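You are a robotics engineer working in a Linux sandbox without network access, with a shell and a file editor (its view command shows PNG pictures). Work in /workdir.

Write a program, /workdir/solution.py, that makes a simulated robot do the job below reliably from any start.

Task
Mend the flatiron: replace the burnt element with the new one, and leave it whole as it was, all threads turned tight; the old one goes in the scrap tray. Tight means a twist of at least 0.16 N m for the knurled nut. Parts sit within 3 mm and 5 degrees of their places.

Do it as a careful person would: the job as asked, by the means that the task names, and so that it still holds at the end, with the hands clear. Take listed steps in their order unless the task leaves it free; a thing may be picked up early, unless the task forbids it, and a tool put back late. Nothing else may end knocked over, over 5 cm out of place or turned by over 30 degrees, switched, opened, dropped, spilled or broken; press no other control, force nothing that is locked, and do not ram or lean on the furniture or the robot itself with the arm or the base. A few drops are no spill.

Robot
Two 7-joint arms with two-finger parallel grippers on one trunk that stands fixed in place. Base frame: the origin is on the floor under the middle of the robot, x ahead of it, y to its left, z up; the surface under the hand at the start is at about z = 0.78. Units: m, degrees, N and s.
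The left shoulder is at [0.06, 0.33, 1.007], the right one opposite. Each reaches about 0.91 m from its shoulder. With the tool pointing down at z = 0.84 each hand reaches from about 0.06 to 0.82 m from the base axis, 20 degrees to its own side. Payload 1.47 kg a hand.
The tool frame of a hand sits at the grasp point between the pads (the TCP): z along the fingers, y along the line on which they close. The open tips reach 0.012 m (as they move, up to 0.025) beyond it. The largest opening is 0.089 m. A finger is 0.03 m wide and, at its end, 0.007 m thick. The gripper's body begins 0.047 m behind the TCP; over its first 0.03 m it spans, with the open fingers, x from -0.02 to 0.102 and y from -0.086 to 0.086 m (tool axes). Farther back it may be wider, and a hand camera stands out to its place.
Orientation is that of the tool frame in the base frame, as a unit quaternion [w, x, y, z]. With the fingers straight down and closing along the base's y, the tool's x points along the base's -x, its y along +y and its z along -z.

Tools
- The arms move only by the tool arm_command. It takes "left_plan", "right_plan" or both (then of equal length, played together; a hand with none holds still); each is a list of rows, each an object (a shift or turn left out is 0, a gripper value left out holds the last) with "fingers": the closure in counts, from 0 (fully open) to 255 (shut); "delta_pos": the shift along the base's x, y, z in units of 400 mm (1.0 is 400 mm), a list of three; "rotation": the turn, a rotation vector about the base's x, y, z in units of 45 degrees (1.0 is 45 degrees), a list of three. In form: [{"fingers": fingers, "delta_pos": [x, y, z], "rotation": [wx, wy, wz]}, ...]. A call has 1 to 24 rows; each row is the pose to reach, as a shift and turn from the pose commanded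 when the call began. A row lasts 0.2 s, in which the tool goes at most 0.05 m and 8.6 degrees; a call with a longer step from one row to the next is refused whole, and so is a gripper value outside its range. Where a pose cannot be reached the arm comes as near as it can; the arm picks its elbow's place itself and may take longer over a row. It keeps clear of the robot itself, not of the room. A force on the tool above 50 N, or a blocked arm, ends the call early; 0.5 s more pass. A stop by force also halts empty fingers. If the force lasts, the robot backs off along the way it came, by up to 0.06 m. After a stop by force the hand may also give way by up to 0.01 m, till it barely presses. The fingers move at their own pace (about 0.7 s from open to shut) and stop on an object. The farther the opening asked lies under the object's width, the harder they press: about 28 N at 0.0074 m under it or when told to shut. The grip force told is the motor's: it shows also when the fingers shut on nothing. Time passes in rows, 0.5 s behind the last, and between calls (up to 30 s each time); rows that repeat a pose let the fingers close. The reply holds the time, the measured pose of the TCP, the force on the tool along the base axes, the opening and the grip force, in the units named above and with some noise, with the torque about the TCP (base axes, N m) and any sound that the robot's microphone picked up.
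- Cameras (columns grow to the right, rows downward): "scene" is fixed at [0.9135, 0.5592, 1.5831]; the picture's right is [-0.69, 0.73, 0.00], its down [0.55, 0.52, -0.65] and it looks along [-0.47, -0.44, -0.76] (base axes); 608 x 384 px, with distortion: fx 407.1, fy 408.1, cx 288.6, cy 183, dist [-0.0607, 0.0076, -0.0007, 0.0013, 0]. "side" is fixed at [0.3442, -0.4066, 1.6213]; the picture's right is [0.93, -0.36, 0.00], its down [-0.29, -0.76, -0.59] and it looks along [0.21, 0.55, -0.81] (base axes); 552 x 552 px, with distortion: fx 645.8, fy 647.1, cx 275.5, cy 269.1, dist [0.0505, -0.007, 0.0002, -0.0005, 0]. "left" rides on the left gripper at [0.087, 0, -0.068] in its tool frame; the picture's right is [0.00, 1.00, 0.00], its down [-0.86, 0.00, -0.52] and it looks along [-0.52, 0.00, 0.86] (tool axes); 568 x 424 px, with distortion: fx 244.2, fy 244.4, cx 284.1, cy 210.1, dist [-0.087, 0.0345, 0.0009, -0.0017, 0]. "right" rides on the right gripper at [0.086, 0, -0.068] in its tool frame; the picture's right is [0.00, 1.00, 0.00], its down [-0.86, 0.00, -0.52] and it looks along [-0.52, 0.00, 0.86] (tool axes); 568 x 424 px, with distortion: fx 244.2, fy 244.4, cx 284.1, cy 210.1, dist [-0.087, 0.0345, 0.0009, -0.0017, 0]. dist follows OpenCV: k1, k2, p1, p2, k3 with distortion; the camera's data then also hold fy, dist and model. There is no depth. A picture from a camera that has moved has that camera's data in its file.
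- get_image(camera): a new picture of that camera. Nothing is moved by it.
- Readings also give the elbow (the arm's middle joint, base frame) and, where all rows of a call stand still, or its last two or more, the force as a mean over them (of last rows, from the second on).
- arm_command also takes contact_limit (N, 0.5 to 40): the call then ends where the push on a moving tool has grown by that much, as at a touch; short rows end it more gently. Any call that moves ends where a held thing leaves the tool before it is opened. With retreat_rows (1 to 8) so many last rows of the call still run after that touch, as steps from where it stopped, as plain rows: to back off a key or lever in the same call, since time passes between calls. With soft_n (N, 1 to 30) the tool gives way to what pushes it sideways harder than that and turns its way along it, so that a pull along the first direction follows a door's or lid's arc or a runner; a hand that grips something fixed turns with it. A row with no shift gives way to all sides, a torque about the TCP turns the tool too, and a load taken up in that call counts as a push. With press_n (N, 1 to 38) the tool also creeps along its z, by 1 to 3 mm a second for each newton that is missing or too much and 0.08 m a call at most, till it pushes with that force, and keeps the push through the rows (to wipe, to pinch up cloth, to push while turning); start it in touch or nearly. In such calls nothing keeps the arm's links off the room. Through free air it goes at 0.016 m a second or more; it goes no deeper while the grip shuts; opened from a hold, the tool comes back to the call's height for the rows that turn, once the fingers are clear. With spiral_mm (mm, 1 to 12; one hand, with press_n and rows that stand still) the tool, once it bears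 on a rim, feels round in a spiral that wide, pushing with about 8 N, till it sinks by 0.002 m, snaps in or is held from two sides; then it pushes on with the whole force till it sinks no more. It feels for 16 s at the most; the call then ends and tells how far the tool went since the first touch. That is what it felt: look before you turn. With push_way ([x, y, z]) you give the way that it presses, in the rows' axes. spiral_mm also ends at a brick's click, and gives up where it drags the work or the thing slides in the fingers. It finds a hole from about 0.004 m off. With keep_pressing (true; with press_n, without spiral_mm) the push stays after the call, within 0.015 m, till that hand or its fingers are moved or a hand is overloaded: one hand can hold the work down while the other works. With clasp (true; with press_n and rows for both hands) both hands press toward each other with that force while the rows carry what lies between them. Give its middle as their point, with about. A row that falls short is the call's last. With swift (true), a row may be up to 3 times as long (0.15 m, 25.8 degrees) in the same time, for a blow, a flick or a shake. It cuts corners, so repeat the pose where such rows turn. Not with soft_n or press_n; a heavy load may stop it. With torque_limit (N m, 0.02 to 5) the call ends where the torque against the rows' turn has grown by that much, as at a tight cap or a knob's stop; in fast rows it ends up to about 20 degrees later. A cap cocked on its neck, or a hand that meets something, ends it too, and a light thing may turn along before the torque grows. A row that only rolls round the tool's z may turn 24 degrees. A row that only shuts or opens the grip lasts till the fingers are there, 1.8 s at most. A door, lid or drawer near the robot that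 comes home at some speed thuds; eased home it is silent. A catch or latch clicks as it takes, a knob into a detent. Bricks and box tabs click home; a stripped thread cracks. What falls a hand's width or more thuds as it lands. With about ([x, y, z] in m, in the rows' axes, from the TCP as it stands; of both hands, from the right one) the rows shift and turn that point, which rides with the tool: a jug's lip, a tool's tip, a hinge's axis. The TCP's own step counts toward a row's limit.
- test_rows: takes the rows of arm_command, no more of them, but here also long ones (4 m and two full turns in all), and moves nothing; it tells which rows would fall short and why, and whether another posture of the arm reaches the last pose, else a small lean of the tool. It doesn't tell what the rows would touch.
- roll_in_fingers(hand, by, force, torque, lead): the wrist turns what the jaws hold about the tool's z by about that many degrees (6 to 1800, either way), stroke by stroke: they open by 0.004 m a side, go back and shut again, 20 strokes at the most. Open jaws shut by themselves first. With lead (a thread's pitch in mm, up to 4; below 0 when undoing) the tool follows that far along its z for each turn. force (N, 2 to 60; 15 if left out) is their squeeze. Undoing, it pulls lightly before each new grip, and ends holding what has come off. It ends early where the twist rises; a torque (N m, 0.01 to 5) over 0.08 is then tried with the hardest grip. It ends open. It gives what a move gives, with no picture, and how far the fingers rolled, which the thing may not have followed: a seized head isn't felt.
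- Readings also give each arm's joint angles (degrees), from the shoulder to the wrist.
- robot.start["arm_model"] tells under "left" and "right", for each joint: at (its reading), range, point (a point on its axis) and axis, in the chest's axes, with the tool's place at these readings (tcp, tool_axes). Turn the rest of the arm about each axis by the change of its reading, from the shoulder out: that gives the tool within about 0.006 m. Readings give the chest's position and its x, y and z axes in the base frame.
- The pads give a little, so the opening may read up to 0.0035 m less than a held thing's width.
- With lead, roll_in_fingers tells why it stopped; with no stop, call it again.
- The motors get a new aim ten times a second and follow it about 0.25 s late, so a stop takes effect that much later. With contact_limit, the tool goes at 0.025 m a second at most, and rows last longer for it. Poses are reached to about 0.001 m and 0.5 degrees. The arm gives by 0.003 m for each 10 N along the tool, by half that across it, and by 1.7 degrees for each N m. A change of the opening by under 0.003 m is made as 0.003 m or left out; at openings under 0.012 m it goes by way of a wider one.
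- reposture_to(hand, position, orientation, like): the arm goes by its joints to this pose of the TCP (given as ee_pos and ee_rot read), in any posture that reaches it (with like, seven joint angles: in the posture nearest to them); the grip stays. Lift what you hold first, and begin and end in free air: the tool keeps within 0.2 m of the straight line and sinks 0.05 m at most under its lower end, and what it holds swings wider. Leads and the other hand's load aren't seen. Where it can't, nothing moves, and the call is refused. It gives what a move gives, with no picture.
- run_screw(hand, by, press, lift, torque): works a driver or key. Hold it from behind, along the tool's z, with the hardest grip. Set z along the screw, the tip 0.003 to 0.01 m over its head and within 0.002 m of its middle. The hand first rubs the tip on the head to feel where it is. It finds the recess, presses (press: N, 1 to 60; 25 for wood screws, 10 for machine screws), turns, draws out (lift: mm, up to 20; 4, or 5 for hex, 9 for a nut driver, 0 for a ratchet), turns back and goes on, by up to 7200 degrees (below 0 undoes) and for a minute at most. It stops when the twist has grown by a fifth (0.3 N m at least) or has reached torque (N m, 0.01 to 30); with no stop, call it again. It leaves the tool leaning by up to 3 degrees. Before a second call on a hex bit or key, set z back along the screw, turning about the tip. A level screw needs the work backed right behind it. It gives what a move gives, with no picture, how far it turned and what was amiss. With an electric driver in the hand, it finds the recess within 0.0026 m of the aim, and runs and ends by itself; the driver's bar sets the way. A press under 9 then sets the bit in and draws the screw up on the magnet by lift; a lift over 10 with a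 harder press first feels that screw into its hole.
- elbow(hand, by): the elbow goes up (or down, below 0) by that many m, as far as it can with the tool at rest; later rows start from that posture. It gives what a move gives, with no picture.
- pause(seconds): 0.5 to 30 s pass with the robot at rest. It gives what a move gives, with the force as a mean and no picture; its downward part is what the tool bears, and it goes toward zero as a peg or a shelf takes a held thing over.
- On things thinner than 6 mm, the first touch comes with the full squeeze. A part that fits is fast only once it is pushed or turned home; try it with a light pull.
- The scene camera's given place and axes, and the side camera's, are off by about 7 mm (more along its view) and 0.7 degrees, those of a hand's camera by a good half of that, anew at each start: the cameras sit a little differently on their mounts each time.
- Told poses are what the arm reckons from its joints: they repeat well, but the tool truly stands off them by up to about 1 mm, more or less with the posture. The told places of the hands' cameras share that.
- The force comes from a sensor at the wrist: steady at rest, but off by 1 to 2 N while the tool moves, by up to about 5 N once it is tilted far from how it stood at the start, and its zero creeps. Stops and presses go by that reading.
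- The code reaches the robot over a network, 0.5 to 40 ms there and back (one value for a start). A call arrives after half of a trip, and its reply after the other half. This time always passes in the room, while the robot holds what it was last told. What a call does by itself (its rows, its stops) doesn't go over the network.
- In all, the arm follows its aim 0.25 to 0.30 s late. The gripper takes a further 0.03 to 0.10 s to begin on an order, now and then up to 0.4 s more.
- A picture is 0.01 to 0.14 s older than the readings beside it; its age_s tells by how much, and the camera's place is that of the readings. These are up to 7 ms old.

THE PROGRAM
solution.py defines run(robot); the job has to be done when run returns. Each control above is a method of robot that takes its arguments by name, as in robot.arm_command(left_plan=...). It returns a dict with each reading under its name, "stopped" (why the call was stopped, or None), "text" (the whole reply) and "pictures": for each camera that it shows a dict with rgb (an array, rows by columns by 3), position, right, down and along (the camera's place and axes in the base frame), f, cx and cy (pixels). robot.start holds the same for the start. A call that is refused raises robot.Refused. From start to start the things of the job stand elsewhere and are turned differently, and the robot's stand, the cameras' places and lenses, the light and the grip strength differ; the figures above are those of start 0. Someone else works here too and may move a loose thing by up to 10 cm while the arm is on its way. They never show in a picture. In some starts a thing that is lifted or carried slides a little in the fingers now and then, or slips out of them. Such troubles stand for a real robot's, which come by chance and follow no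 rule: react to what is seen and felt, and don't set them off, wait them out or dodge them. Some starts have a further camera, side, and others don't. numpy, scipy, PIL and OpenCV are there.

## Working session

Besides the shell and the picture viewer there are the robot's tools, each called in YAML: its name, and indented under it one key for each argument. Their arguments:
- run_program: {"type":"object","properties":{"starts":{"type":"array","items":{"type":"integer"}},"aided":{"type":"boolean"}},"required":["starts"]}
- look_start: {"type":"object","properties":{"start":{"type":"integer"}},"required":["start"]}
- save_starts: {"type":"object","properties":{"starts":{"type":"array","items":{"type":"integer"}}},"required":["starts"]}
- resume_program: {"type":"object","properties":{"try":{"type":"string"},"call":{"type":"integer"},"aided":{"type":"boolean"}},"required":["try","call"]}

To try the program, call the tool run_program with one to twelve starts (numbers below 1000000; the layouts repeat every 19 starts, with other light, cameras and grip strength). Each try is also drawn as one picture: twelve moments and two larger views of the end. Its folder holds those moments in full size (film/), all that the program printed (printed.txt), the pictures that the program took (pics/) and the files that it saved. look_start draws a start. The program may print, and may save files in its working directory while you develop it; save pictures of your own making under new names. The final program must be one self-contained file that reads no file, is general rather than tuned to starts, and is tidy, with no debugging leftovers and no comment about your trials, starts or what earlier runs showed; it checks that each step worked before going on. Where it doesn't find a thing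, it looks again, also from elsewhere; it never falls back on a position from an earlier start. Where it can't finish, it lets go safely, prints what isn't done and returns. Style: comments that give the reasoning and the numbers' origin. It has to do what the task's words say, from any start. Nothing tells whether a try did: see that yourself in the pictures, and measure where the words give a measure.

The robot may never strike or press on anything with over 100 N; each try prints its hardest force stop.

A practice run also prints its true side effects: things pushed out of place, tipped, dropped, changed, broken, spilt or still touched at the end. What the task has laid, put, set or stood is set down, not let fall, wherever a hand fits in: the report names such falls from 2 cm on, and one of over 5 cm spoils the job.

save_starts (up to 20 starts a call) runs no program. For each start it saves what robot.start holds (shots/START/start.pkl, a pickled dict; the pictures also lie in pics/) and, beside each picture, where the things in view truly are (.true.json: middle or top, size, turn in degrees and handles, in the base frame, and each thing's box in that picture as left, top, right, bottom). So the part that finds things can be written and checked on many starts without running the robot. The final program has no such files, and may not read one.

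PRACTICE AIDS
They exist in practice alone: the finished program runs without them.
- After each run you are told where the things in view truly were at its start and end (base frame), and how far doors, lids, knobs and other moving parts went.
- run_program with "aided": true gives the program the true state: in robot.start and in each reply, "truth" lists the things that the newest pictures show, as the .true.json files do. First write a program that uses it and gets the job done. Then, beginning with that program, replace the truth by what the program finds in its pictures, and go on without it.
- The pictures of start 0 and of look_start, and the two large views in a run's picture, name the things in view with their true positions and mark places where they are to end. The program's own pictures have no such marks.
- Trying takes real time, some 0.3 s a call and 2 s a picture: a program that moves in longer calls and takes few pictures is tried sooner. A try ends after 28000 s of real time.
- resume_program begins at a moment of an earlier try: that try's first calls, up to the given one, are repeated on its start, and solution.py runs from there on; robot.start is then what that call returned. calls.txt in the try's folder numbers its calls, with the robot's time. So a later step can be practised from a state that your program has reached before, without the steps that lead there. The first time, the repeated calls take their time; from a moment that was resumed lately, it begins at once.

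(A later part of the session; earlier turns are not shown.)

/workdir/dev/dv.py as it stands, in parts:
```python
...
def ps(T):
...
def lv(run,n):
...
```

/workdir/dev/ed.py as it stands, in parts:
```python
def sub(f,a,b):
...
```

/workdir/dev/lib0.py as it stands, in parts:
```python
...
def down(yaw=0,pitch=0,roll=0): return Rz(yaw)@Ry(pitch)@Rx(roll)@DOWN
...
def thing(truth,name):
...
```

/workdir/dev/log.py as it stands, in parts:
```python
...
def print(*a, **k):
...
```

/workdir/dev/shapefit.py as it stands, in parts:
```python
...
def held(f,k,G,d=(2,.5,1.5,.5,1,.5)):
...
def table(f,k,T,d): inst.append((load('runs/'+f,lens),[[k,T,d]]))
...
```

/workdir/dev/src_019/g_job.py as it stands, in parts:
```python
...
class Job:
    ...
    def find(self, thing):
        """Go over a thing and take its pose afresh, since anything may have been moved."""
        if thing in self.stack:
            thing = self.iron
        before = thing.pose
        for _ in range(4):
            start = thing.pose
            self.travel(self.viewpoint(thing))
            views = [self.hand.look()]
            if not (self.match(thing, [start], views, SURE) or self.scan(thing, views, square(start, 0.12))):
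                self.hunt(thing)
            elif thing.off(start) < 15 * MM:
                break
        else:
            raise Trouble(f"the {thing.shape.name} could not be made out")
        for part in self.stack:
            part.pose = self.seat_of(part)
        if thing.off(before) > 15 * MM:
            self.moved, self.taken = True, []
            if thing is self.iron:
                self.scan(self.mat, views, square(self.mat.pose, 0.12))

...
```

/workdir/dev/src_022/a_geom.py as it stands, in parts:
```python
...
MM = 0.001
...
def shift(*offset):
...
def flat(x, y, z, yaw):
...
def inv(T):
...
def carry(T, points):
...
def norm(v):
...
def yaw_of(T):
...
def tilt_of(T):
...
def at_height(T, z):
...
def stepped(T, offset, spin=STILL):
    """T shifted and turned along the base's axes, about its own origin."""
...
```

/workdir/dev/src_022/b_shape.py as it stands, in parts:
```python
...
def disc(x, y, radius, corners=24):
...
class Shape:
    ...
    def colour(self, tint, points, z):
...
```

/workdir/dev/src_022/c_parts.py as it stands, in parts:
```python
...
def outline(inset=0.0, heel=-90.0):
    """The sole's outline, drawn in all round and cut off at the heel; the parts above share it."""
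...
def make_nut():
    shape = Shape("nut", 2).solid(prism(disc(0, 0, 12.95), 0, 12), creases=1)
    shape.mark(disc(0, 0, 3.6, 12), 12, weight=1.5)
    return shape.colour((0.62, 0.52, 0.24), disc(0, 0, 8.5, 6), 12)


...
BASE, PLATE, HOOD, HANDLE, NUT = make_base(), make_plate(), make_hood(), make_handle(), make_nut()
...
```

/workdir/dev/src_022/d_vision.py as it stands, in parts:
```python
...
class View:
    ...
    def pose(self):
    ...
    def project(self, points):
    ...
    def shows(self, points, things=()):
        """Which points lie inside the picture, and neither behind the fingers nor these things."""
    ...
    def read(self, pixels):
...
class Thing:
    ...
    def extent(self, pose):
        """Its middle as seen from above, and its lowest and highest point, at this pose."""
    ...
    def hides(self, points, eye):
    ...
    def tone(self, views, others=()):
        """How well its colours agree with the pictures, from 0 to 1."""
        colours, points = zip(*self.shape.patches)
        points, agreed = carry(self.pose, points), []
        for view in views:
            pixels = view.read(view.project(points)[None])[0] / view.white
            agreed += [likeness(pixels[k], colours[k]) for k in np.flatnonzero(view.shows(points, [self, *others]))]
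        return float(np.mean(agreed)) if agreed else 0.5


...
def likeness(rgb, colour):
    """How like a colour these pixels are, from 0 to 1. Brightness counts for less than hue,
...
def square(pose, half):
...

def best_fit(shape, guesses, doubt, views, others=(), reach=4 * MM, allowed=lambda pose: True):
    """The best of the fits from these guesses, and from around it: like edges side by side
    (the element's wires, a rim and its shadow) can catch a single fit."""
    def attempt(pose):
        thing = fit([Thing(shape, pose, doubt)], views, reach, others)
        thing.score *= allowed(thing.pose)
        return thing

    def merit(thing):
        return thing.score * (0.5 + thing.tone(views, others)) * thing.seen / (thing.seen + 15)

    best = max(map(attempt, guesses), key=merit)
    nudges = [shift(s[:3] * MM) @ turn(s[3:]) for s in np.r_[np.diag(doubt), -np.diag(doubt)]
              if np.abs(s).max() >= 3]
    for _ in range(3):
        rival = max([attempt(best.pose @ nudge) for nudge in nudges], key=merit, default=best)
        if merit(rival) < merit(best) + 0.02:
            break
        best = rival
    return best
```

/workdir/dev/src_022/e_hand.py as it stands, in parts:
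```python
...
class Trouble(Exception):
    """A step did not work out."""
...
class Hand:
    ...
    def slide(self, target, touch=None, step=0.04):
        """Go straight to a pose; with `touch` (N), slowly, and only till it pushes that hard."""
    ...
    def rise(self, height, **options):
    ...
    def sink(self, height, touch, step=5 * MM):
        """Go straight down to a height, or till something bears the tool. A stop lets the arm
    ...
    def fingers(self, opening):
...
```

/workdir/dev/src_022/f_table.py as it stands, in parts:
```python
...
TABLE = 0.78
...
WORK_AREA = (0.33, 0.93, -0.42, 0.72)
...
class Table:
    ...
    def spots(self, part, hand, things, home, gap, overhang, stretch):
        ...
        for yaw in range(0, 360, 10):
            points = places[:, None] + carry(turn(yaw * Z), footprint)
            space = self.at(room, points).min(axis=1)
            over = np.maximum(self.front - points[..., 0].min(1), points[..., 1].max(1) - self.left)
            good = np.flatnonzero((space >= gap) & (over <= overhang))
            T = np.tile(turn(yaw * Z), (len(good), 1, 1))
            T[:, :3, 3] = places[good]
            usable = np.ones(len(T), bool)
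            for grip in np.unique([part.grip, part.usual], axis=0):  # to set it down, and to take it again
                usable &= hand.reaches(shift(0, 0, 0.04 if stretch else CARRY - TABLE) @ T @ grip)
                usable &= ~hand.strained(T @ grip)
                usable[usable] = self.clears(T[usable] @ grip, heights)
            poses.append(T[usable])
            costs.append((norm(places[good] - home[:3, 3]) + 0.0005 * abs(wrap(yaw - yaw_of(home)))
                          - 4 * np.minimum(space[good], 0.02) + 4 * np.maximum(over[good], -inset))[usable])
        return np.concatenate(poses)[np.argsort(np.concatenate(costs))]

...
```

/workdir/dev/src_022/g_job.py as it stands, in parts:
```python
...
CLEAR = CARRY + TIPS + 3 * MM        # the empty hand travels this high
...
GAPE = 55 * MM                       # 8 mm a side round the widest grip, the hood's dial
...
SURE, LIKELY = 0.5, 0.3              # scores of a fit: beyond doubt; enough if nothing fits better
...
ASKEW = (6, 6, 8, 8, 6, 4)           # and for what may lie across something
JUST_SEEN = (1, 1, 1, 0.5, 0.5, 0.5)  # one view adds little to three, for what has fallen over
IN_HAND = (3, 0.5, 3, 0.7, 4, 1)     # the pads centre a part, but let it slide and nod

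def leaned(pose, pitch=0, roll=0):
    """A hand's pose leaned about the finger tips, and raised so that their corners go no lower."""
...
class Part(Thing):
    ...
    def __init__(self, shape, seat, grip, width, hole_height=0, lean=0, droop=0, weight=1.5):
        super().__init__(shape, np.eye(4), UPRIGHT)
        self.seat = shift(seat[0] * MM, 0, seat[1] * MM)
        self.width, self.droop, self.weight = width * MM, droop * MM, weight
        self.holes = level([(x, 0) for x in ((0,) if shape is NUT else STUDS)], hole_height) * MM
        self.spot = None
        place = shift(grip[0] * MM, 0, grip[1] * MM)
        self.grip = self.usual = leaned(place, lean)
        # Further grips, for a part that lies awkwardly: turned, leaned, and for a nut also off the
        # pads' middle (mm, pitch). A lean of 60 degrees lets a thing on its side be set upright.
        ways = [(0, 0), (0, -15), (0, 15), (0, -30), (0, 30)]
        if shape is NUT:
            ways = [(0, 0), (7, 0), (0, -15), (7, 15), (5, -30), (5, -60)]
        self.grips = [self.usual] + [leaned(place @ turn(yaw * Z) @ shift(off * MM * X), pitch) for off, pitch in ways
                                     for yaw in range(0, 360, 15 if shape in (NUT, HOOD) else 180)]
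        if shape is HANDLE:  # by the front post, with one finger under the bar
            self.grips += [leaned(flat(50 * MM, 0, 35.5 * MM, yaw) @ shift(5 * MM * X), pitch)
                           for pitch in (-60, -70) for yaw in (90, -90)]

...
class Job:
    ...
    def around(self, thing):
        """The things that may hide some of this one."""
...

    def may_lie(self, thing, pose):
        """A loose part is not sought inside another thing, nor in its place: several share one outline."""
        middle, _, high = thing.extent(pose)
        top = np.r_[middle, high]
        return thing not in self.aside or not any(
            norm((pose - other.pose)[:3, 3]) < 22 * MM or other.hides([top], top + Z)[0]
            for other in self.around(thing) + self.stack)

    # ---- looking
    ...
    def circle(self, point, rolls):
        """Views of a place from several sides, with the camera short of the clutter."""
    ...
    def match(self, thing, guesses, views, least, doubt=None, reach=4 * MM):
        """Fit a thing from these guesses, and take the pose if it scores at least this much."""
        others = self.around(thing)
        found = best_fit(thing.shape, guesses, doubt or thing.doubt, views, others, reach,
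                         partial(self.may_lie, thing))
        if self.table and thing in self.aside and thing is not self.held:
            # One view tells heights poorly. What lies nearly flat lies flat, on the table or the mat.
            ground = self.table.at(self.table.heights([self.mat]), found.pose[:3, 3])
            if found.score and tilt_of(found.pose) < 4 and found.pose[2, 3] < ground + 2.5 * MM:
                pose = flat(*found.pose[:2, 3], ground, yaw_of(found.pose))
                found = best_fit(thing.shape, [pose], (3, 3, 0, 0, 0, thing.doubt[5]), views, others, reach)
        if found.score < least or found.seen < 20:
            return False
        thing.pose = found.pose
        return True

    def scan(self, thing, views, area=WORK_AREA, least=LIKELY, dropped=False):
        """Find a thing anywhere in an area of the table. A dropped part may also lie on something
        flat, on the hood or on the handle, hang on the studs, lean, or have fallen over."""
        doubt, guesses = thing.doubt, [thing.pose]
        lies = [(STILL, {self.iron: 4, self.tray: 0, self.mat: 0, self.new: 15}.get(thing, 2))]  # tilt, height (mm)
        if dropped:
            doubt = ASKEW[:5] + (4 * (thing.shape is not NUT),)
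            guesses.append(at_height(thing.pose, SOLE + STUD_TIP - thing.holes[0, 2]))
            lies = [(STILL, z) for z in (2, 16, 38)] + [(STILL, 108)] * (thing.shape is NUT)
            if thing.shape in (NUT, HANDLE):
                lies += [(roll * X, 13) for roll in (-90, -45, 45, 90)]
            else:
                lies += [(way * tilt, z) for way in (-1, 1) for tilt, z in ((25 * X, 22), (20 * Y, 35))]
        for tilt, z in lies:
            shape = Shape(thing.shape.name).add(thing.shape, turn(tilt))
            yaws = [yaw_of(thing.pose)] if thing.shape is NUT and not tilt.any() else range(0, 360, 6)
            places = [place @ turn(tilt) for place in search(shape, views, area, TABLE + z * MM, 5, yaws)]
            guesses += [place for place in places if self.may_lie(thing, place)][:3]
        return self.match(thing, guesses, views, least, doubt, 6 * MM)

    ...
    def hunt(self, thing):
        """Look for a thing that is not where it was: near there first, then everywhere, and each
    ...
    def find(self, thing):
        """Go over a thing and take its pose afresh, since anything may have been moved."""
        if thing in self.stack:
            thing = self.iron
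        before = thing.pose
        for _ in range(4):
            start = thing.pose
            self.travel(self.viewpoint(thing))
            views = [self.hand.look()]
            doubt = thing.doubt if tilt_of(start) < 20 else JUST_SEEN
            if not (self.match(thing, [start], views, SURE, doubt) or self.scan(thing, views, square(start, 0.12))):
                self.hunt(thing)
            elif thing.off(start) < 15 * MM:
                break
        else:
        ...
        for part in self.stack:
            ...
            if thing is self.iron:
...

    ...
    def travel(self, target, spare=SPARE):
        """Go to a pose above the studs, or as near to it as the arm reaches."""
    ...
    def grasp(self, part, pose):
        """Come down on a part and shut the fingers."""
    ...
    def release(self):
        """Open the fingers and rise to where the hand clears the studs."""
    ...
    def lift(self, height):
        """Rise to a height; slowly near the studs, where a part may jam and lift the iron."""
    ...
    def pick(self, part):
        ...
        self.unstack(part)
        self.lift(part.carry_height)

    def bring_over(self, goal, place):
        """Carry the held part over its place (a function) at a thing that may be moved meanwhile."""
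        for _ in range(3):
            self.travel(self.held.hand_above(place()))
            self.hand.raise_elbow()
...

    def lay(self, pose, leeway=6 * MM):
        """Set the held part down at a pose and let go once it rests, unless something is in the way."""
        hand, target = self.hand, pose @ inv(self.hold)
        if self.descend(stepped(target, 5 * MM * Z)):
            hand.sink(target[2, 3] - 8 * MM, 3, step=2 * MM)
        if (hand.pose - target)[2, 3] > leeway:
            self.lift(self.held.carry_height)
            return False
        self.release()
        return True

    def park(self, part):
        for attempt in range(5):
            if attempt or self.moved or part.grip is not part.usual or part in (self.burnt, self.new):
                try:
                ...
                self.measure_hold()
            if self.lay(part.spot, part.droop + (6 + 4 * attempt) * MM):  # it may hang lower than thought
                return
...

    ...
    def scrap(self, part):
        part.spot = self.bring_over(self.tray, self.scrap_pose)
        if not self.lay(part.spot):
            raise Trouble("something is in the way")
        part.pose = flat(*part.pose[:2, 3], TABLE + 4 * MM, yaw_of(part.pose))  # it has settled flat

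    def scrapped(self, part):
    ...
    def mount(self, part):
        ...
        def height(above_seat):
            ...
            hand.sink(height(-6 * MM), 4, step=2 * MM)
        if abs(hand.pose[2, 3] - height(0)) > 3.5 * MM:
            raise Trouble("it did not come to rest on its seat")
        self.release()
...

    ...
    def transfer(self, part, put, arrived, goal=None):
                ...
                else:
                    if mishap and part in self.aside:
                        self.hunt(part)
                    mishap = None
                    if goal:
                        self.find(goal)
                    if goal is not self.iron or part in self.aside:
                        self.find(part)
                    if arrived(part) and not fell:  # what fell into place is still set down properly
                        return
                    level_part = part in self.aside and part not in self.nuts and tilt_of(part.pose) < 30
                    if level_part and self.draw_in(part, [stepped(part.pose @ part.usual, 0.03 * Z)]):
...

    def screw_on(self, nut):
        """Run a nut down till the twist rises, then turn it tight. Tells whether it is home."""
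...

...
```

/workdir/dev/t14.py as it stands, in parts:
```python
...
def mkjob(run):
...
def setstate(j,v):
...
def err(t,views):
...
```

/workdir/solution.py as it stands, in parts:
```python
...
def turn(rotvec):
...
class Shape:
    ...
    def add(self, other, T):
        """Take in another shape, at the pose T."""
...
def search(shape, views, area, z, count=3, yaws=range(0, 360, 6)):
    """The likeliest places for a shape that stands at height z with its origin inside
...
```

```bash
cd /workdir; cat > /tmp/e.py <<'P'
exec(open('/workdir/dev/ed.py').read())
# nut colours
sub('c_parts.py','''    return shape.colour((0.62, 0.52, 0.24), disc(0, 0, 8.5, 6), 12)
''','''    for radius, count, z in ((8.5, 6, 11.9), (12.8, 12, 6), (8.5, 6, 0.1)):  # any side may lie uppermost
        shape.colour((0.62, 0.52, 0.24), disc(0, 0, radius, count), z)
    return shape
''')
sub('d_vision.py','''        """How well its colours agree with the pictures, from 0 to 1."""
        colours, points = zip(*self.shape.patches)
        points, agreed = carry(self.pose, points), []
        for view in views:
            pixels = view.read(view.project(points)[None])[0] / view.white
            agreed += [likeness(pixels[k], colours[k]) for k in np.flatnonzero(view.shows(points, [self, *others]))]
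''','''        """How well its colours agree with the pictures, from 0 to 1, where light falls on it from above."""
        colours, points = zip(*self.shape.patches)
        points, agreed = carry(self.pose, points), []
        lit = ~self.hides(points, self.pose[:3, 3] + 100 * Z)
        for view in views:
            pixels = view.read(view.project(points)[None])[0] / view.white
            shown = np.flatnonzero(lit & view.shows(points, [self, *others]))
            agreed += [likeness(pixels[k], colours[k]) for k in shown]
''')
sub('d_vision.py','reach=4 * MM, allowed=lambda pose: True):','reach=4 * MM, credit=lambda pose: 1):')
sub('d_vision.py','thing.score *= allowed(thing.pose)','thing.score *= credit(thing.pose)')
sub('g_job.py','''    def may_lie(self, thing, pose):
        """A loose part is not sought inside another thing, nor in its place: several share one outline."""
        middle, _, high = thing.extent(pose)
        top = np.r_[middle, high]
        return thing not in self.aside or not any(
            norm((pose - other.pose)[:3, 3]) < 22 * MM or other.hides([top], top + Z)[0]
            for other in self.around(thing) + self.stack)
''','''    def credit(self, thing, pose):
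        """How far a fit is believed. A loose part lies neither inside another thing nor in its place
        (several share one outline), nor in mid air; and look-alikes abound in the clutter."""
        if thing not in self.aside or thing is self.held:
            return 1
        middle, low, high = thing.extent(pose)
        top = np.r_[middle, high]
        if low > TABLE + 45 * MM and norm(middle - self.iron.pose[:2, 3]) > 0.1:
            return 0
        for other in self.around(thing) + self.stack:
            if norm((pose - other.pose)[:3, 3]) < 22 * MM or other.hides([top], top + Z)[0]:
                return 0
        return 0.6 if self.table and middle[0] > self.table.back + 0.05 else 1
''')
sub('g_job.py','''reach,
                         partial(self.may_lie, thing))''','''reach, partial(self.credit, thing))''')
sub('g_job.py','if self.may_lie(thing, place)]','if self.credit(thing, place)]')
sub('g_job.py','''JUST_SEEN = (1, 1, 1, 0.5, 0.5, 0.5)  # one view adds little to three, for what has fallen over
''','')
sub('g_job.py','''            doubt = thing.doubt if tilt_of(start) < 20 else JUST_SEEN
            if not (self.match(thing, [start], views, SURE, doubt) or self.scan(thing, views, square(start, 0.12))):
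                self.hunt(thing)
            elif''','''            if not (self.match(thing, [start], views, SURE) or self.scan(thing, views, square(start, 0.12))):
                self.hunt(thing)
                if thing in self.aside:  # it may have fallen over, which a single view does not show
                    break
            elif''')
sub('g_job.py','''                    if mishap and part in self.aside:
                        self.hunt(part)
                    mishap = None
                    if goal:
                        self.find(goal)
                    if goal is not self.iron or part in self.aside:
                        self.find(part)
''','''                    if goal:
                        self.find(goal)
                    if part in self.aside:
                        (self.hunt if mishap else self.find)(part)
                    elif goal is not self.iron:
                        self.find(self.iron)
''')
P
python3 /tmp/e.py; grep -n "may_lie" src/* dev/*.py | head
```

```text
(no output)
```

```bash
cd /workdir; cat > /tmp/e.py <<'P'
exec(open('/workdir/dev/ed.py').read())
sub('g_job.py','''                    if goal:
                        self.find(goal)
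                    if part in self.aside:
                        (self.hunt if mishap else self.find)(part)
                    elif goal is not self.iron:
                        self.find(self.iron)
''','''                    lost, mishap = mishap and part in self.aside, None
                    if lost:
                        self.hunt(part)
                    if goal:
                        self.find(goal)
                    if not lost and (goal is not self.iron or part in self.aside):
                        self.find(part)
''')
sub('g_job.py','''        self.spot = None
''','''        self.spot = None
        self.leans = []  # further grips that its spot has to leave room for
''')
sub('f_table.py','''np.unique([part.grip, part.usual], axis=0):  # to set it down, and to take it again''','''np.unique([part.grip, part.usual, *part.leans], axis=0):  # to set it down and take it again''')
sub('g_job.py','''    def lay(self, pose, leeway=6 * MM):
        """Set the held part down at a pose and let go once it rests, unless something is in the way."""
        hand, target = self.hand, pose @ inv(self.hold)
''','''    def lay(self, pose, ground, leeway=6 * MM):
        """Set the held part down at a pose and let go once it rests, unless something is in the way."""
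        hand, part, target = self.hand, self.held, pose @ inv(self.hold)
''')
sub('g_job.py','''            self.lift(self.held.carry_height)
            return False
        self.release()
        return True
''','''            self.lift(part.carry_height)
            return False
        self.release()
        part.pose = flat(*part.pose[:2, 3], ground, yaw_of(part.pose))  # it has settled flat
        return True
''')
sub('g_job.py','''            if attempt or self.moved or part.grip is not part.usual or part in (self.burnt, self.new):''',
'''            if attempt or self.moved or part.leans or part.grip is not part.usual or part in (self.burnt, self.new):''')
sub('g_job.py','''self.lay(part.spot, part.droop''','''self.lay(part.spot, TABLE, part.droop''')
sub('g_job.py','''        if not self.lay(part.spot):
            raise Trouble("something is in the way")
        part.pose = flat(*part.pose[:2, 3], TABLE + 4 * MM, yaw_of(part.pose))  # it has settled flat
''','''        if not self.lay(part.spot, TABLE + 4 * MM):
            raise Trouble("something is in the way")
''')
sub('g_job.py','''        if abs(hand.pose[2, 3] - height(0)) > 3.5 * MM:
''','''        if part in self.nuts and hand.pose[2, 3] < height(-3.5 * MM):
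            self.turn_over(part)
            raise Trouble("it slid past the thread, and has been turned over")
        if abs(hand.pose[2, 3] - height(0)) > 3.5 * MM:
''')
sub('g_job.py','''    def screw_on(self, nut):''','''    def turn_over(self, nut):
        """A nut that has fallen may lie upside down. It looks the same, but does not take the thread.
        It is set down and rolled over in two goes of 80 degrees: onto its rim, then onto its other face."""
        hand = self.hand
        back, forth = nut.leans = [leaned(nut.usual @ shift(10 * MM * X), pitch) for pitch in (-60, 20)]
        self.lift(nut.carry_height)
        self.park(nut)
        self.travel(at_height(nut.pose @ back, CLEAR))
        for _ in range(2):
            self.grasp(nut, nut.pose @ back)
            hand.rise(0.02)
            hand.slide(stepped(nut.pose @ forth, 0.02 * Z), touch=10)
            hand.sink(TABLE, 3, step=2 * MM)
            hand.fingers(GAPE)
            hand.rise(0.035)
            hand.slide(stepped(nut.pose @ back, 0.035 * Z), touch=10)
        self.release()

    def screw_on(self, nut):''')
P
python3 /tmp/e.py; ./build.sh; timeout 500 python3 dev/smoke.py 1 2>&1 | tail -5; N=6 timeout 500 python3 dev/t14.py nut 022_start394 022_start382
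```

```text
1599 lines
  grasp nut 580 s spare 0.167
     mount None
  grasp nut 608 s spare 0.059
The flatiron is mended, and the burnt element is in the scrap tray.
674.9999999999995 58
start394 nut 10 s 0.66 t 0.63 n 226 tilt 90 [-0.2 -1.1 -0.2] tilt 90 cpu 5
start394 nut 14 s 0.73 t 0.63 n 240 tilt 89 [-0.3 -0.7  0.8] tilt 90 cpu 6
start382 nut 11 s 0.33 t 0.52 n 247 tilt 50 [-40.3  -8.8   8.5] tilt 90 cpu 8
start382 nut 20 s 0.33 t 0.74 n 89 tilt 13 [352.3  80.5 -69. ] tilt 0 cpu 4
start382 nut 27 s 0.32 t 0.77 n 89 tilt 21 [316.8  71.1 -63.3] tilt 0 cpu 5
start382 nut 36 s 0.42 t 0.40 n 101 tilt 40 [275.5 -73.8 -88.4] tilt 0 cpu 5
start382 nut 42 s 0.71 t 0.70 n 193 tilt 91 [-0.1  0.4  1.1] tilt 90 cpu 6
```

```bash
cd /workdir; cat dev/dv.py | head -60; grep -n "HUNT\|FIT nut\|PRINT\|SCENARIO" runs/022_start382/log.txt | head -40
```

```text
import pickle,glob,json,time,sys,os
sys.path.insert(0,'/workdir/dev')
for _f in sorted(glob.glob('/workdir/src/[a-g]_*.py')): exec(compile(open(_f).read(),_f,'exec'))
from mont import mont
np.set_printoptions(suppress=True,precision=3,linewidth=200)
def load(f,lens):
    d=pickle.load(open(f if f.endswith('.pkl') else f+'.pkl','rb'))
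    H=np.eye(4); H[:3,:3]=d['R']; H[:3,3]=d['pos']; H=H@turn(180*X)
    v=View(d['pic'],told_pose(d['pic']),lens,H,d['opening']); v.truth=d.get('truth'); v.name=f; v.opening=d['opening']
    if isinstance(v.truth,dict): v.truth=v.truth['things']
    return v
def tr(v,name):
    T=v.truth if hasattr(v,'truth') else v
    return [t for t in T if t['name']==name]
def ps(T):
    e=Rotation.from_matrix(T[:3,:3]).as_euler('ZYX',degrees=True)
    return '(%.2f %.2f %.2f | %.2f %.2f %.2f)'%(*(T[:3,3]*1000),*e)
def draw(v,things,sc=3,others=(),crop=True,pad=20):
    im=cv2.resize(v.image.astype(np.uint8)[...,::-1].copy(),None,fx=sc,fy=sc,interpolation=cv2.INTER_CUBIC); allp=[]
    for t in things:
        p,a,o,k,w=t.edges(v,[*things,*others])
        if not len(p): continue
        off,wd,cl,g=match_edges(v,p,a,o,k,0.4*MM); uv=v.project(p); allp.append(uv)
        for u,d,c in zip(uv,off,cl):
            col=(0,255,0) if abs(d)<0.5 and c>0.3 else (0,255,255) if abs(d)<1.2 and c>0.3 else (0,0,255)
            cv2.circle(im,tuple(np.round(((u+0.5)*sc-0.5)*16).astype(int)),18,col,-1,cv2.LINE_AA,4)
    if crop and allp:
        a=np.concatenate(allp); lo=np.maximum(a.min(0)-pad,0).astype(int)*sc; hi=(a.max(0)+pad).astype(int)*sc
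        im=im[lo[1]:hi[1],lo[0]:hi[0]]
    return im
def ortho(v,T,x0,x1,y0,y1,z,res,grid=10):
    # part frame, mm. cols: x, rows: -y
    xs=np.arange(x0,x1,res); ys=np.arange(y1,y0,-res); Xg,Yg=np.meshgrid(xs,ys)
    P=carry(T,np.stack([Xg,Yg,np.full_like(Xg,z)],-1)*MM)
    im=cv2.remap(v.image,v.project(P).astype(np.float32),None,cv2.INTER_CUBIC).clip(0,255).astype(np.uint8)[...,::-1].copy()
    if grid:
        for x in np.arange(np.ceil(x0/grid)*grid,x1,grid):
            for y in np.arange(np.ceil(y0/grid)*grid,y1,grid):
                cv2.circle(im,(int(round((x-x0)/res)),int(round((y1-y)/res))),3 if x%50==0 and y%50==0 else 1,(255,128,0),-1)
    return im
SH={s.name:s for s in (BASE,PLATE,HOOD,HANDLE,NUT,NEW,BURNT,TRAY,MAT)}
def lv(run,n):
    d=pickle.load(open('/workdir/runs/%s/v%03d.pkl'%(run,n),'rb')); p=dict(d['pic']); p['rgb']=cv2.imdecode(p['rgb'],1)
    lens=Lens(); lens.error=d['lens']; v=View(p,told_pose(p),lens,d['hand'],d['opening']); v.d=d; v.truth=d['truth']; v.n=n
    if 'told' in d: v.told=d['told']
    sh=Shape('iron').add(BASE,np.eye(4)); names=[n for n,_ in d['stack']]
    for n_,seat in d['stack'][names.index('hood') if 'hood' in names else 0:]: sh.add(SH[n_],seat)
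    v.iron=Thing(sh,d['iron'],(3,3,.2,0,0,2)); v.aside=[Thing(SH[n_],T,(3,3,.5,.5,.5,3)) for n_,T in d['aside'] if not(d['held'] and n_==d['held'][0] and n_!='nut')]
    v.held=d['held'] and Thing(SH[d['held'][0]],d['hand']@d['held'][1],(3,.5,3,.7,4,1))
    return v
90: 152.4      SCENARIO real nut
95: 156.1 PRINT nut: INJECTED
98: 156.1    HUNT nut
109: 172.1      FIT nut [11, 12, 13] g26 score 0.33 tone 0.57 seen 247 (716.6 444.0 796.7 | -26.0 1.7 -50.4) ERR [-40.3  -8.8   8.5] yaw 90.8 tilt 90
116: 189.4      FIT nut [11, 12, 13, 14, 15] g26 score 0.79 tone 0.78 seen 94 (955.1 278.5 873.8 | 154.5 -1.4 0.5) ERR [242.2 113.4 -14.2] yaw -112.5 tilt 0
122: 216.1      FIT nut [16] g1 score 0.00 tone 0.50 seen 0 (955.1 278.5 873.8 | 154.5 -1.4 0.5) ERR [242.2 113.4 -14.2] yaw -112.5 tilt 0
123: 216.1      FIT nut [16] g4 score 0.39 tone 0.29 seen 89 (1004.3 315.9 782.0 | 154.5 0.0 -0.0) ERR [ 245.3 -141.1   -4. ] yaw -89.5 tilt 90
124: 216.1      FIT nut [16] g1 score 0.39 tone 0.30 seen 89 (1006.4 316.4 780.0 | 154.5 0.0 0.0) ERR [ 247.4 -140.6   -6. ] yaw -89.5 tilt 90
128: 218.9      FIT nut [17] g1 score 0.00 tone 0.05 seen 26 (1006.4 316.3 780.0 | 154.5 -0.0 -0.0) ERR [ 247.4 -140.7   -6. ] yaw -89.5 tilt 90
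129: 218.9      FIT nut [17] g1 score 0.00 tone 0.05 seen 26 (1006.5 316.3 780.0 | 154.5 0.0 0.0) ERR [ 247.5 -140.7   -6. ] yaw -89.5 tilt 90
130: 218.9      FIT nut [17] g4 score 0.38 tone 0.16 seen 89 (944.4 212.7 782.0 | 154.5 0.0 -0.0) ERR [ 231.4   47.7 -106. ] yaw -112.5 tilt 0
131: 218.9      FIT nut [17] g1 score 0.40 tone 0.17 seen 89 (944.6 211.5 780.0 | 154.5 0.0 0.0) ERR [ 231.6   46.5 -108. ] yaw -112.5 tilt 0
136: 221.5      FIT nut [18] g1 score 0.42 tone 0.16 seen 69 (947.6 224.6 780.0 | 154.5 0.1 0.0) ERR [ 234.6   59.6 -108. ] yaw -112.5 tilt 0
137: 221.5      FIT nut [18] g1 score 0.42 tone 0.16 seen 70 (947.6 224.7 780.0 | 154.5 0.0 0.0) ERR [ 234.6   59.7 -108. ] yaw -112.5 tilt 0
138: 221.5      FIT nut [18] g4 score 0.42 tone 0.23 seen 89 (983.1 272.9 782.0 | 154.5 -0.0 -0.0) ERR [ 224.1 -184.1   -4. ] yaw -89.5 tilt 90
139: 221.5      FIT nut [18] g1 score 0.42 tone 0.21 seen 89 (984.7 272.6 780.0 | 154.5 0.0 0.0) ERR [ 225.7 -184.4   -6. ] yaw -89.5 tilt 90
143: 224.7      FIT nut [19] g1 score 0.16 tone 0.05 seen 27 (988.9 270.6 780.1 | 154.5 -0.0 -0.0) ERR [ 229.9 -186.4   -5.9] yaw -89.5 tilt 90
144: 224.7      FIT nut [19] g1 score 0.16 tone 0.05 seen 27 (989.8 270.8 780.0 | 154.5 0.0 0.0) ERR [ 230.8 -186.2   -6. ] yaw -89.5 tilt 90
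145: 224.7      FIT nut [19] g4 score 0.38 tone 0.26 seen 87 (1004.7 316.3 782.0 | 154.5 0.0 -0.0) ERR [ 245.7 -140.7   -4. ] yaw -89.5 tilt 90
146: 224.7      FIT nut [19] g1 score 0.39 tone 0.27 seen 87 (1006.2 317.3 780.0 | 154.5 0.0 0.0) ERR [ 247.2 -139.7   -6. ] yaw -89.5 tilt 90
147: 224.7 PRINT nut: the nut could not be made out
149: 224.7    HUNT nut
159: 240.0      FIT nut [20, 21, 22] g26 score 0.54 tone 0.74 seen 89 (1066.6 245.1 819.1 | 154.0 12.7 -2.0) ERR [352.3  80.5 -69. ] yaw -112.8 tilt 0
165: 247.5      FIT nut [23] g1 score 0.00 tone 0.50 seen 0 (1066.6 245.1 819.1 | 154.0 12.7 -2.0) ERR [352.3  80.5 -69. ] yaw -112.8 tilt 0
166: 247.5      FIT nut [23] g4 score 0.56 tone 0.26 seen 67 (977.5 263.8 782.0 | 154.2 0.0 -0.0) ERR [ 218.5 -193.2   -4. ] yaw -89.8 tilt 90
167: 247.5      FIT nut [23] g1 score 0.57 tone 0.26 seen 67 (979.1 263.4 780.0 | 154.2 0.0 0.0) ERR [ 220.1 -193.6   -6. ] yaw -89.8 tilt 90
171: 250.3      FIT nut [24] g1 score 0.31 tone 0.50 seen 28 (981.5 268.5 780.0 | 154.2 -0.0 0.0) ERR [ 222.5 -188.5   -6. ] yaw -89.8 tilt 90
172: 250.3      FIT nut [24] g1 score 0.32 tone 0.50 seen 28 (981.9 269.1 780.0 | 154.2 0.0 0.0) ERR [ 222.9 -187.9   -6. ] yaw -89.8 tilt 90
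173: 250.3      FIT nut [24] g4 score 0.47 tone 0.43 seen 63 (1014.6 312.1 782.0 | 154.2 0.0 -0.0) ERR [ 255.6 -144.9   -4. ] yaw -89.8 tilt 90
174: 250.3      FIT nut [24] g1 score 0.48 tone 0.43 seen 64 (1017.3 312.0 780.0 | 154.2 0.0 0.0) ERR [ 258.3 -145.    -6. ] yaw -89.8 tilt 90
178: 253.7      FIT nut [25] g1 score 0.00 tone 0.50 seen 0 (1017.3 312.0 780.0 | 154.2 0.0 0.0) ERR [ 258.3 -145.    -6. ] yaw -89.8 tilt 90
179: 253.7      FIT nut [25] g4 score 0.38 tone 0.14 seen 89 (902.7 403.0 782.0 | 154.2 -0.0 -0.0) ERR [143.7 -54.   -4. ] yaw -89.8 tilt 90
180: 253.7      FIT nut [25] g1 score 0.39 tone 0.14 seen 89 (904.4 403.2 780.0 | 154.2 0.0 0.0) ERR [145.4 -53.8  -6. ] yaw -89.8 tilt 90
185: 256.4      FIT nut [26] g1 score 0.30 tone 0.09 seen 32 (903.8 403.5 780.0 | 154.2 0.0 -0.0) ERR [144.8 -53.5  -6. ] yaw -89.8 tilt 90
186: 256.4      FIT nut [26] g1 score 0.30 tone 0.08 seen 33 (903.6 403.5 780.0 | 154.2 0.0 0.0) ERR [144.6 -53.5  -6. ] yaw -89.8 tilt 90
187: 256.4      FIT nut [26] g4 score 0.38 tone 0.30 seen 89 (1006.8 283.6 782.0 | 154.2 0.0 0.0) ERR [ 247.8 -173.4   -4. ] yaw -89.8 tilt 90
188: 256.4      FIT nut [26] g1 score 0.37 tone 0.30 seen 89 (1008.6 283.0 780.0 | 154.2 0.0 0.0) ERR [ 249.6 -174.    -6. ] yaw -89.8 tilt 90
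189: 256.4 PRINT nut: the nut could not be made out
191: 256.4    HUNT nut
201: 272.6      FIT nut [27, 28, 29] g26 score 0.42 tone 0.76 seen 81 (1106.6 211.1 793.5 | 88.8 -0.1 -93.8) ERR [ 387.6   46.2 -100.9] yaw -178.3 tilt 0
```

```bash
cd /workdir; cat > /tmp/v.py <<'P'
exec(open('/workdir/dev/dv.py').read())
run='022_start382'; ims=[]
for n in (11,12,13,14,15):
    v=lv(run,n); T=[u for u in v.truth if 'nut' in u['name']]
    print(n,[(np.round(u['centre'],3),u.get('tilt')) for u in T])
    im=v.image.astype(np.uint8)[...,::-1].copy()
    for u in T: cv2.circle(im,tuple(v.project(np.array(u['centre'])).astype(int).tolist()),22,(0,255,0),1)
    ims.append(im)
ims.append(ims[0]*0)
cv2.imwrite('v/n382.png',np.vstack([np.hstack(ims[:3]),np.hstack(ims[3:])]))
P
python3 /tmp/v.py
```

```text
11 [(array([0.759, 0.457, 0.792]), 90), (array([0.713, 0.165, 0.894]), 0)]
12 [(array([0.759, 0.457, 0.792]), 90), (array([0.713, 0.165, 0.894]), 0)]
13 [(array([0.759, 0.457, 0.792]), 90), (array([0.713, 0.165, 0.894]), 0)]
14 [(array([0.759, 0.457, 0.792]), 90), (array([0.713, 0.165, 0.894]), 0)]
15 [(array([0.759, 0.457, 0.792]), 90), (array([0.713, 0.165, 0.894]), 0)]
```

View /workdir/v/n382.png

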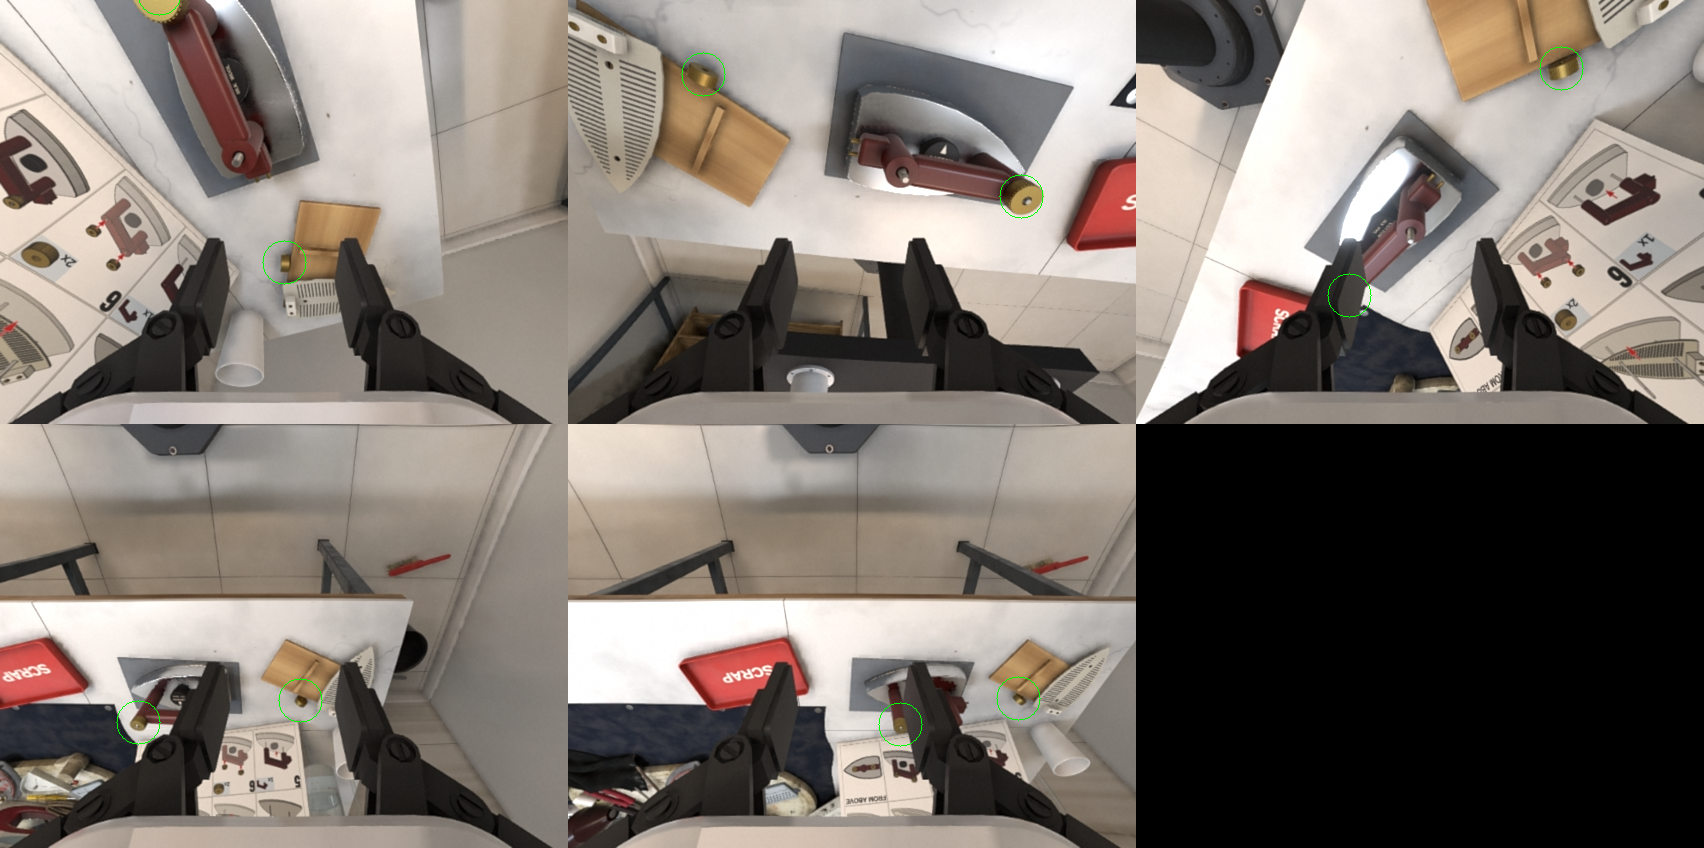

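```bash
cd /workdir; cat > /tmp/t.py <<'P'
import sys; sys.argv=['x']; __name__='m'
exec(open('/workdir/dev/t14.py').read())
run='022_start382'; j=mkjob(run); print(j.table.front,j.table.back)
views=[lv(run,n) for n in (11,12,13,14,15)]
for v in views: v.lens=views[0].lens
setstate(j,views[0]); t=[p for p in j.aside if p.shape is NUT][0]; print(ps(t.pose))
_f=fit
def fit(th,vs,reach=4*MM,others=(),**k):
    g=th[0].pose.copy(); r=_f(th,vs,reach,others,**k); print(ps(g),'->',ps(r.pose),'s %.2f t %.2f n %d c %.1f'%(r.score,r.tone(vs,others),r.seen,j.credit(t,r.pose))); return r
c=time.process_time(); j.scan(t,views,WORK_AREA,0,True); print(err(t,views),time.process_time()-c)
P
python3 /tmp/t.py
```

```text
0.53 0.81
(725.88 300.09 922.20 | 154.46 0.05 0.22)
(725.88 300.09 922.20 | 154.46 0.05 0.22) -> (726.78 298.85 921.15 | 154.51 0.54 -0.68) s 0.10 t 0.04 n 259 c 1.0
(725.88 300.09 902.00 | 154.46 0.05 0.22) -> (724.19 296.29 898.43 | 154.49 1.52 1.30) s 0.20 t 0.05 n 263 c 1.0
(759.00 456.00 782.00 | 154.46 0.00 0.00) -> (762.03 459.02 782.67 | 153.85 4.50 -16.63) s 0.40 t 0.49 n 443 c 1.0
(699.00 387.00 782.00 | 154.46 0.00 0.00) -> (699.41 387.62 780.39 | 154.39 -0.47 -7.45) s 0.21 t 0.43 n 441 c 1.0
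(741.00 483.00 782.00 | 154.46 0.00 0.00) -> (744.04 485.51 781.78 | 154.48 0.60 2.94) s 0.11 t 0.54 n 427 c 1.0
(756.00 453.00 796.00 | 154.46 0.00 0.00) -> (756.24 453.40 792.76 | 154.44 -2.51 6.43) s 0.35 t 0.47 n 444 c 1.0
(891.00 402.00 796.00 | 154.46 0.00 0.00) -> (893.57 403.53 793.89 | 154.46 2.29 -6.23) s 0.29 t 0.09 n 207 c 0.6
(732.00 459.00 796.00 | 154.46 0.00 0.00) -> (732.28 458.89 797.60 | 154.34 4.15 -1.73) s 0.22 t 0.47 n 444 c 1.0
(888.00 300.00 818.00 | 154.46 0.00 0.00) -> (890.01 299.14 817.82 | 154.45 5.10 -2.82) s 0.46 t 0.10 n 267 c 0.6
(723.00 453.00 818.00 | 154.46 0.00 0.00) -> (724.46 454.56 817.50 | 154.41 0.67 -8.15) s 0.26 t 0.44 n 444 c 1.0
(867.00 396.00 818.00 | 154.46 0.00 0.00) -> (866.09 392.90 819.16 | 154.49 -0.29 6.41) s 0.48 t 0.11 n 181 c 0.6
(717.00 441.00 793.00 | -30.00 0.00 -90.00) -> (717.18 441.55 793.76 | -28.30 -0.15 -85.18) s 0.23 t 0.43 n 359 c 1.0
(753.00 459.00 793.00 | -114.00 0.00 -90.00) -> (753.60 459.77 793.13 | -115.54 -0.01 -89.82) s 0.69 t 0.65 n 394 c 1.0
(723.00 453.00 793.00 | 150.00 0.00 -90.00) -> (723.04 455.36 797.85 | 151.76 0.27 -110.44) s 0.40 t 0.45 n 407 c 1.0
(756.00 462.00 793.00 | -168.00 0.00 -45.00) -> (757.20 461.05 789.21 | -168.20 0.35 -39.15) s 0.48 t 0.52 n 444 c 1.0
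(759.00 462.00 793.00 | 168.00 0.00 -45.00) -> (758.98 461.32 788.96 | 169.54 -1.79 -40.92) s 0.47 t 0.49 n 437 c 1.0
(753.00 459.00 793.00 | -138.00 0.00 -45.00) -> (754.67 460.82 789.58 | -139.53 1.54 -46.61) s 0.49 t 0.48 n 446 c 1.0
(756.00 462.00 793.00 | 12.00 0.00 45.00) -> (757.20 461.05 789.21 | 11.80 -0.35 39.15) s 0.48 t 0.52 n 444 c 1.0
(759.00 462.00 793.00 | -12.00 0.00 45.00) -> (758.98 461.32 788.96 | -10.46 1.79 40.92) s 0.47 t 0.49 n 437 c 1.0
(762.00 462.00 793.00 | -36.00 0.00 45.00) -> (762.33 461.48 787.46 | -36.95 -0.94 41.68) s 0.46 t 0.47 n 443 c 1.0
(690.00 513.00 793.00 | -30.00 0.00 90.00) -> (689.14 513.39 794.62 | -29.31 -0.00 95.99) s 0.16 t 0.50 n 268 c 1.0
(717.00 441.00 793.00 | 150.00 0.00 90.00) -> (717.18 441.55 793.76 | 151.70 0.15 85.18) s 0.23 t 0.43 n 359 c 1.0
(765.00 456.00 793.00 | -114.00 0.00 90.00) -> (764.40 454.71 793.02 | -115.29 -0.01 89.71) s 0.66 t 0.65 n 411 c 1.0
(751.02 454.36 793.13 | -115.54 -0.01 -89.82) -> (753.59 459.74 793.15 | -115.63 -0.01 -89.79) s 0.69 t 0.65 n 394 c 1.0
(753.62 459.76 787.13 | -115.54 -0.01 -89.82) -> (753.64 459.83 792.99 | -115.50 0.01 -89.87) s 0.69 t 0.65 n 394 c 1.0
(760.82 456.32 793.15 | -115.54 -0.01 -89.82) -> (760.72 455.89 794.02 | -108.60 0.83 -103.20) s 0.41 t 0.07 n 340 c 1.0
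(753.60 459.77 793.13 | -115.54 -0.01 -81.82) -> (753.66 459.74 793.10 | -115.70 0.02 -89.22) s 0.69 t 0.65 n 394 c 1.0
(753.60 459.77 793.13 | -121.54 0.01 -89.82) -> (753.63 459.79 793.12 | -115.88 0.05 -89.71) s 0.69 t 0.65 n 394 c 1.0
(756.19 465.19 793.13 | -115.54 -0.01 -89.82) -> (753.64 459.84 793.07 | -115.52 -0.01 -89.90) s 0.69 t 0.65 n 394 c 1.0
(753.59 459.78 799.13 | -115.54 -0.01 -89.82) -> (753.60 459.74 793.23 | -115.70 -0.01 -89.64) s 0.69 t 0.65 n 394 c 1.0
(746.39 463.22 793.10 | -115.54 -0.01 -89.82) -> (747.28 461.64 794.27 | -113.73 -0.06 -90.04) s 0.28 t 0.64 n 394 c 1.0
(753.60 459.77 793.13 | -115.54 -0.01 -97.82) -> (753.57 459.82 793.11 | -115.44 -0.06 -90.21) s 0.69 t 0.65 n 394 c 1.0
(753.60 459.77 793.13 | -109.54 -0.03 -89.82) -> (753.59 459.79 793.09 | -115.27 -0.07 -89.94) s 0.69 t 0.65 n 394 c 1.0
('[0.  0.2 1.1] tilt 90', np.float64(0.0011602431259018651)) 38.223105826
```

```bash
cd /workdir; cat > /tmp/e.py <<'P'
exec(open('/workdir/dev/ed.py').read())
sub('g_job.py','''            places = [place @ turn(tilt) for place in search(shape, views, area, TABLE + z * MM, 5, yaws)]
            guesses += [place for place in places if self.credit(thing, place)][:3]
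''','''            places = [place @ turn(tilt) for place in search(shape, views, area, TABLE + z * MM, 6, yaws)]
            guesses += sorted(places, key=lambda place: -self.credit(thing, place))[:3]
''')
P
python3 /tmp/e.py; ./build.sh; awk 'length>115 {print FILENAME":"FNR": "length": "$0}' solution.py; python3 -m pyflakes solution.py 2>&1 | head; python3 - <<'P'
import ast,re,collections
s=open('/workdir/solution.py').read(); t=ast.parse(s)
names=set()
for n in ast.walk(t):
    if isinstance(n,(ast.FunctionDef,ast.ClassDef)): names.add(n.name)
    if isinstance(n,ast.Name) and isinstance(n.ctx,ast.Store): names.add(n.id)
    if isinstance(n,ast.Attribute) and isinstance(n.ctx,ast.Store): names.add(n.attr)
    if isinstance(n,ast.arg): names.add(n.arg)
print([n for n in names if len(re.findall(r'\b'+n+r'\b',s))<2])
P
```

```text
1599 lines
solution.py:867: 116:             for grip in np.unique([part.grip, part.usual, *part.leans], axis=0):  # to set it down and take it again
solution.py:948: 118:         self.grips = [self.usual] + [leaned(place @ turn(yaw * Z) @ shift(off * MM * X), pitch) for off, pitch in ways
solution.py:1060: 119:         found = best_fit(thing.shape, guesses, doubt or thing.doubt, views, others, reach, partial(self.credit, thing))
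solution.py:1076: 116:         lies = [(STILL, {self.iron: 4, self.tray: 0, self.mat: 0, self.new: 15}.get(thing, 2))]  # tilt, height (mm)
solution.py:1304: 116:             if attempt or self.moved or part.leans or part.grip is not part.usual or part in (self.burnt, self.new):
solution.py:1325: 120:                 pose = self.tray.pose @ flat(0, 0, 4 * MM + 47 * MM * abs(np.sin(np.radians(tip))), end) @ turn(tip * X)
solution.py:1572: 122:                 ("scrapping the burnt element", partial(self.transfer, self.burnt, self.scrap, self.scrapped, self.tray)),
solution.py:1573: 119:                 *[(f"fitting the {part.shape.name}", partial(self.transfer, part, self.mount, self.mounted, self.iron))
python3.13: No module named pyflakes
['BRIGHT']
```

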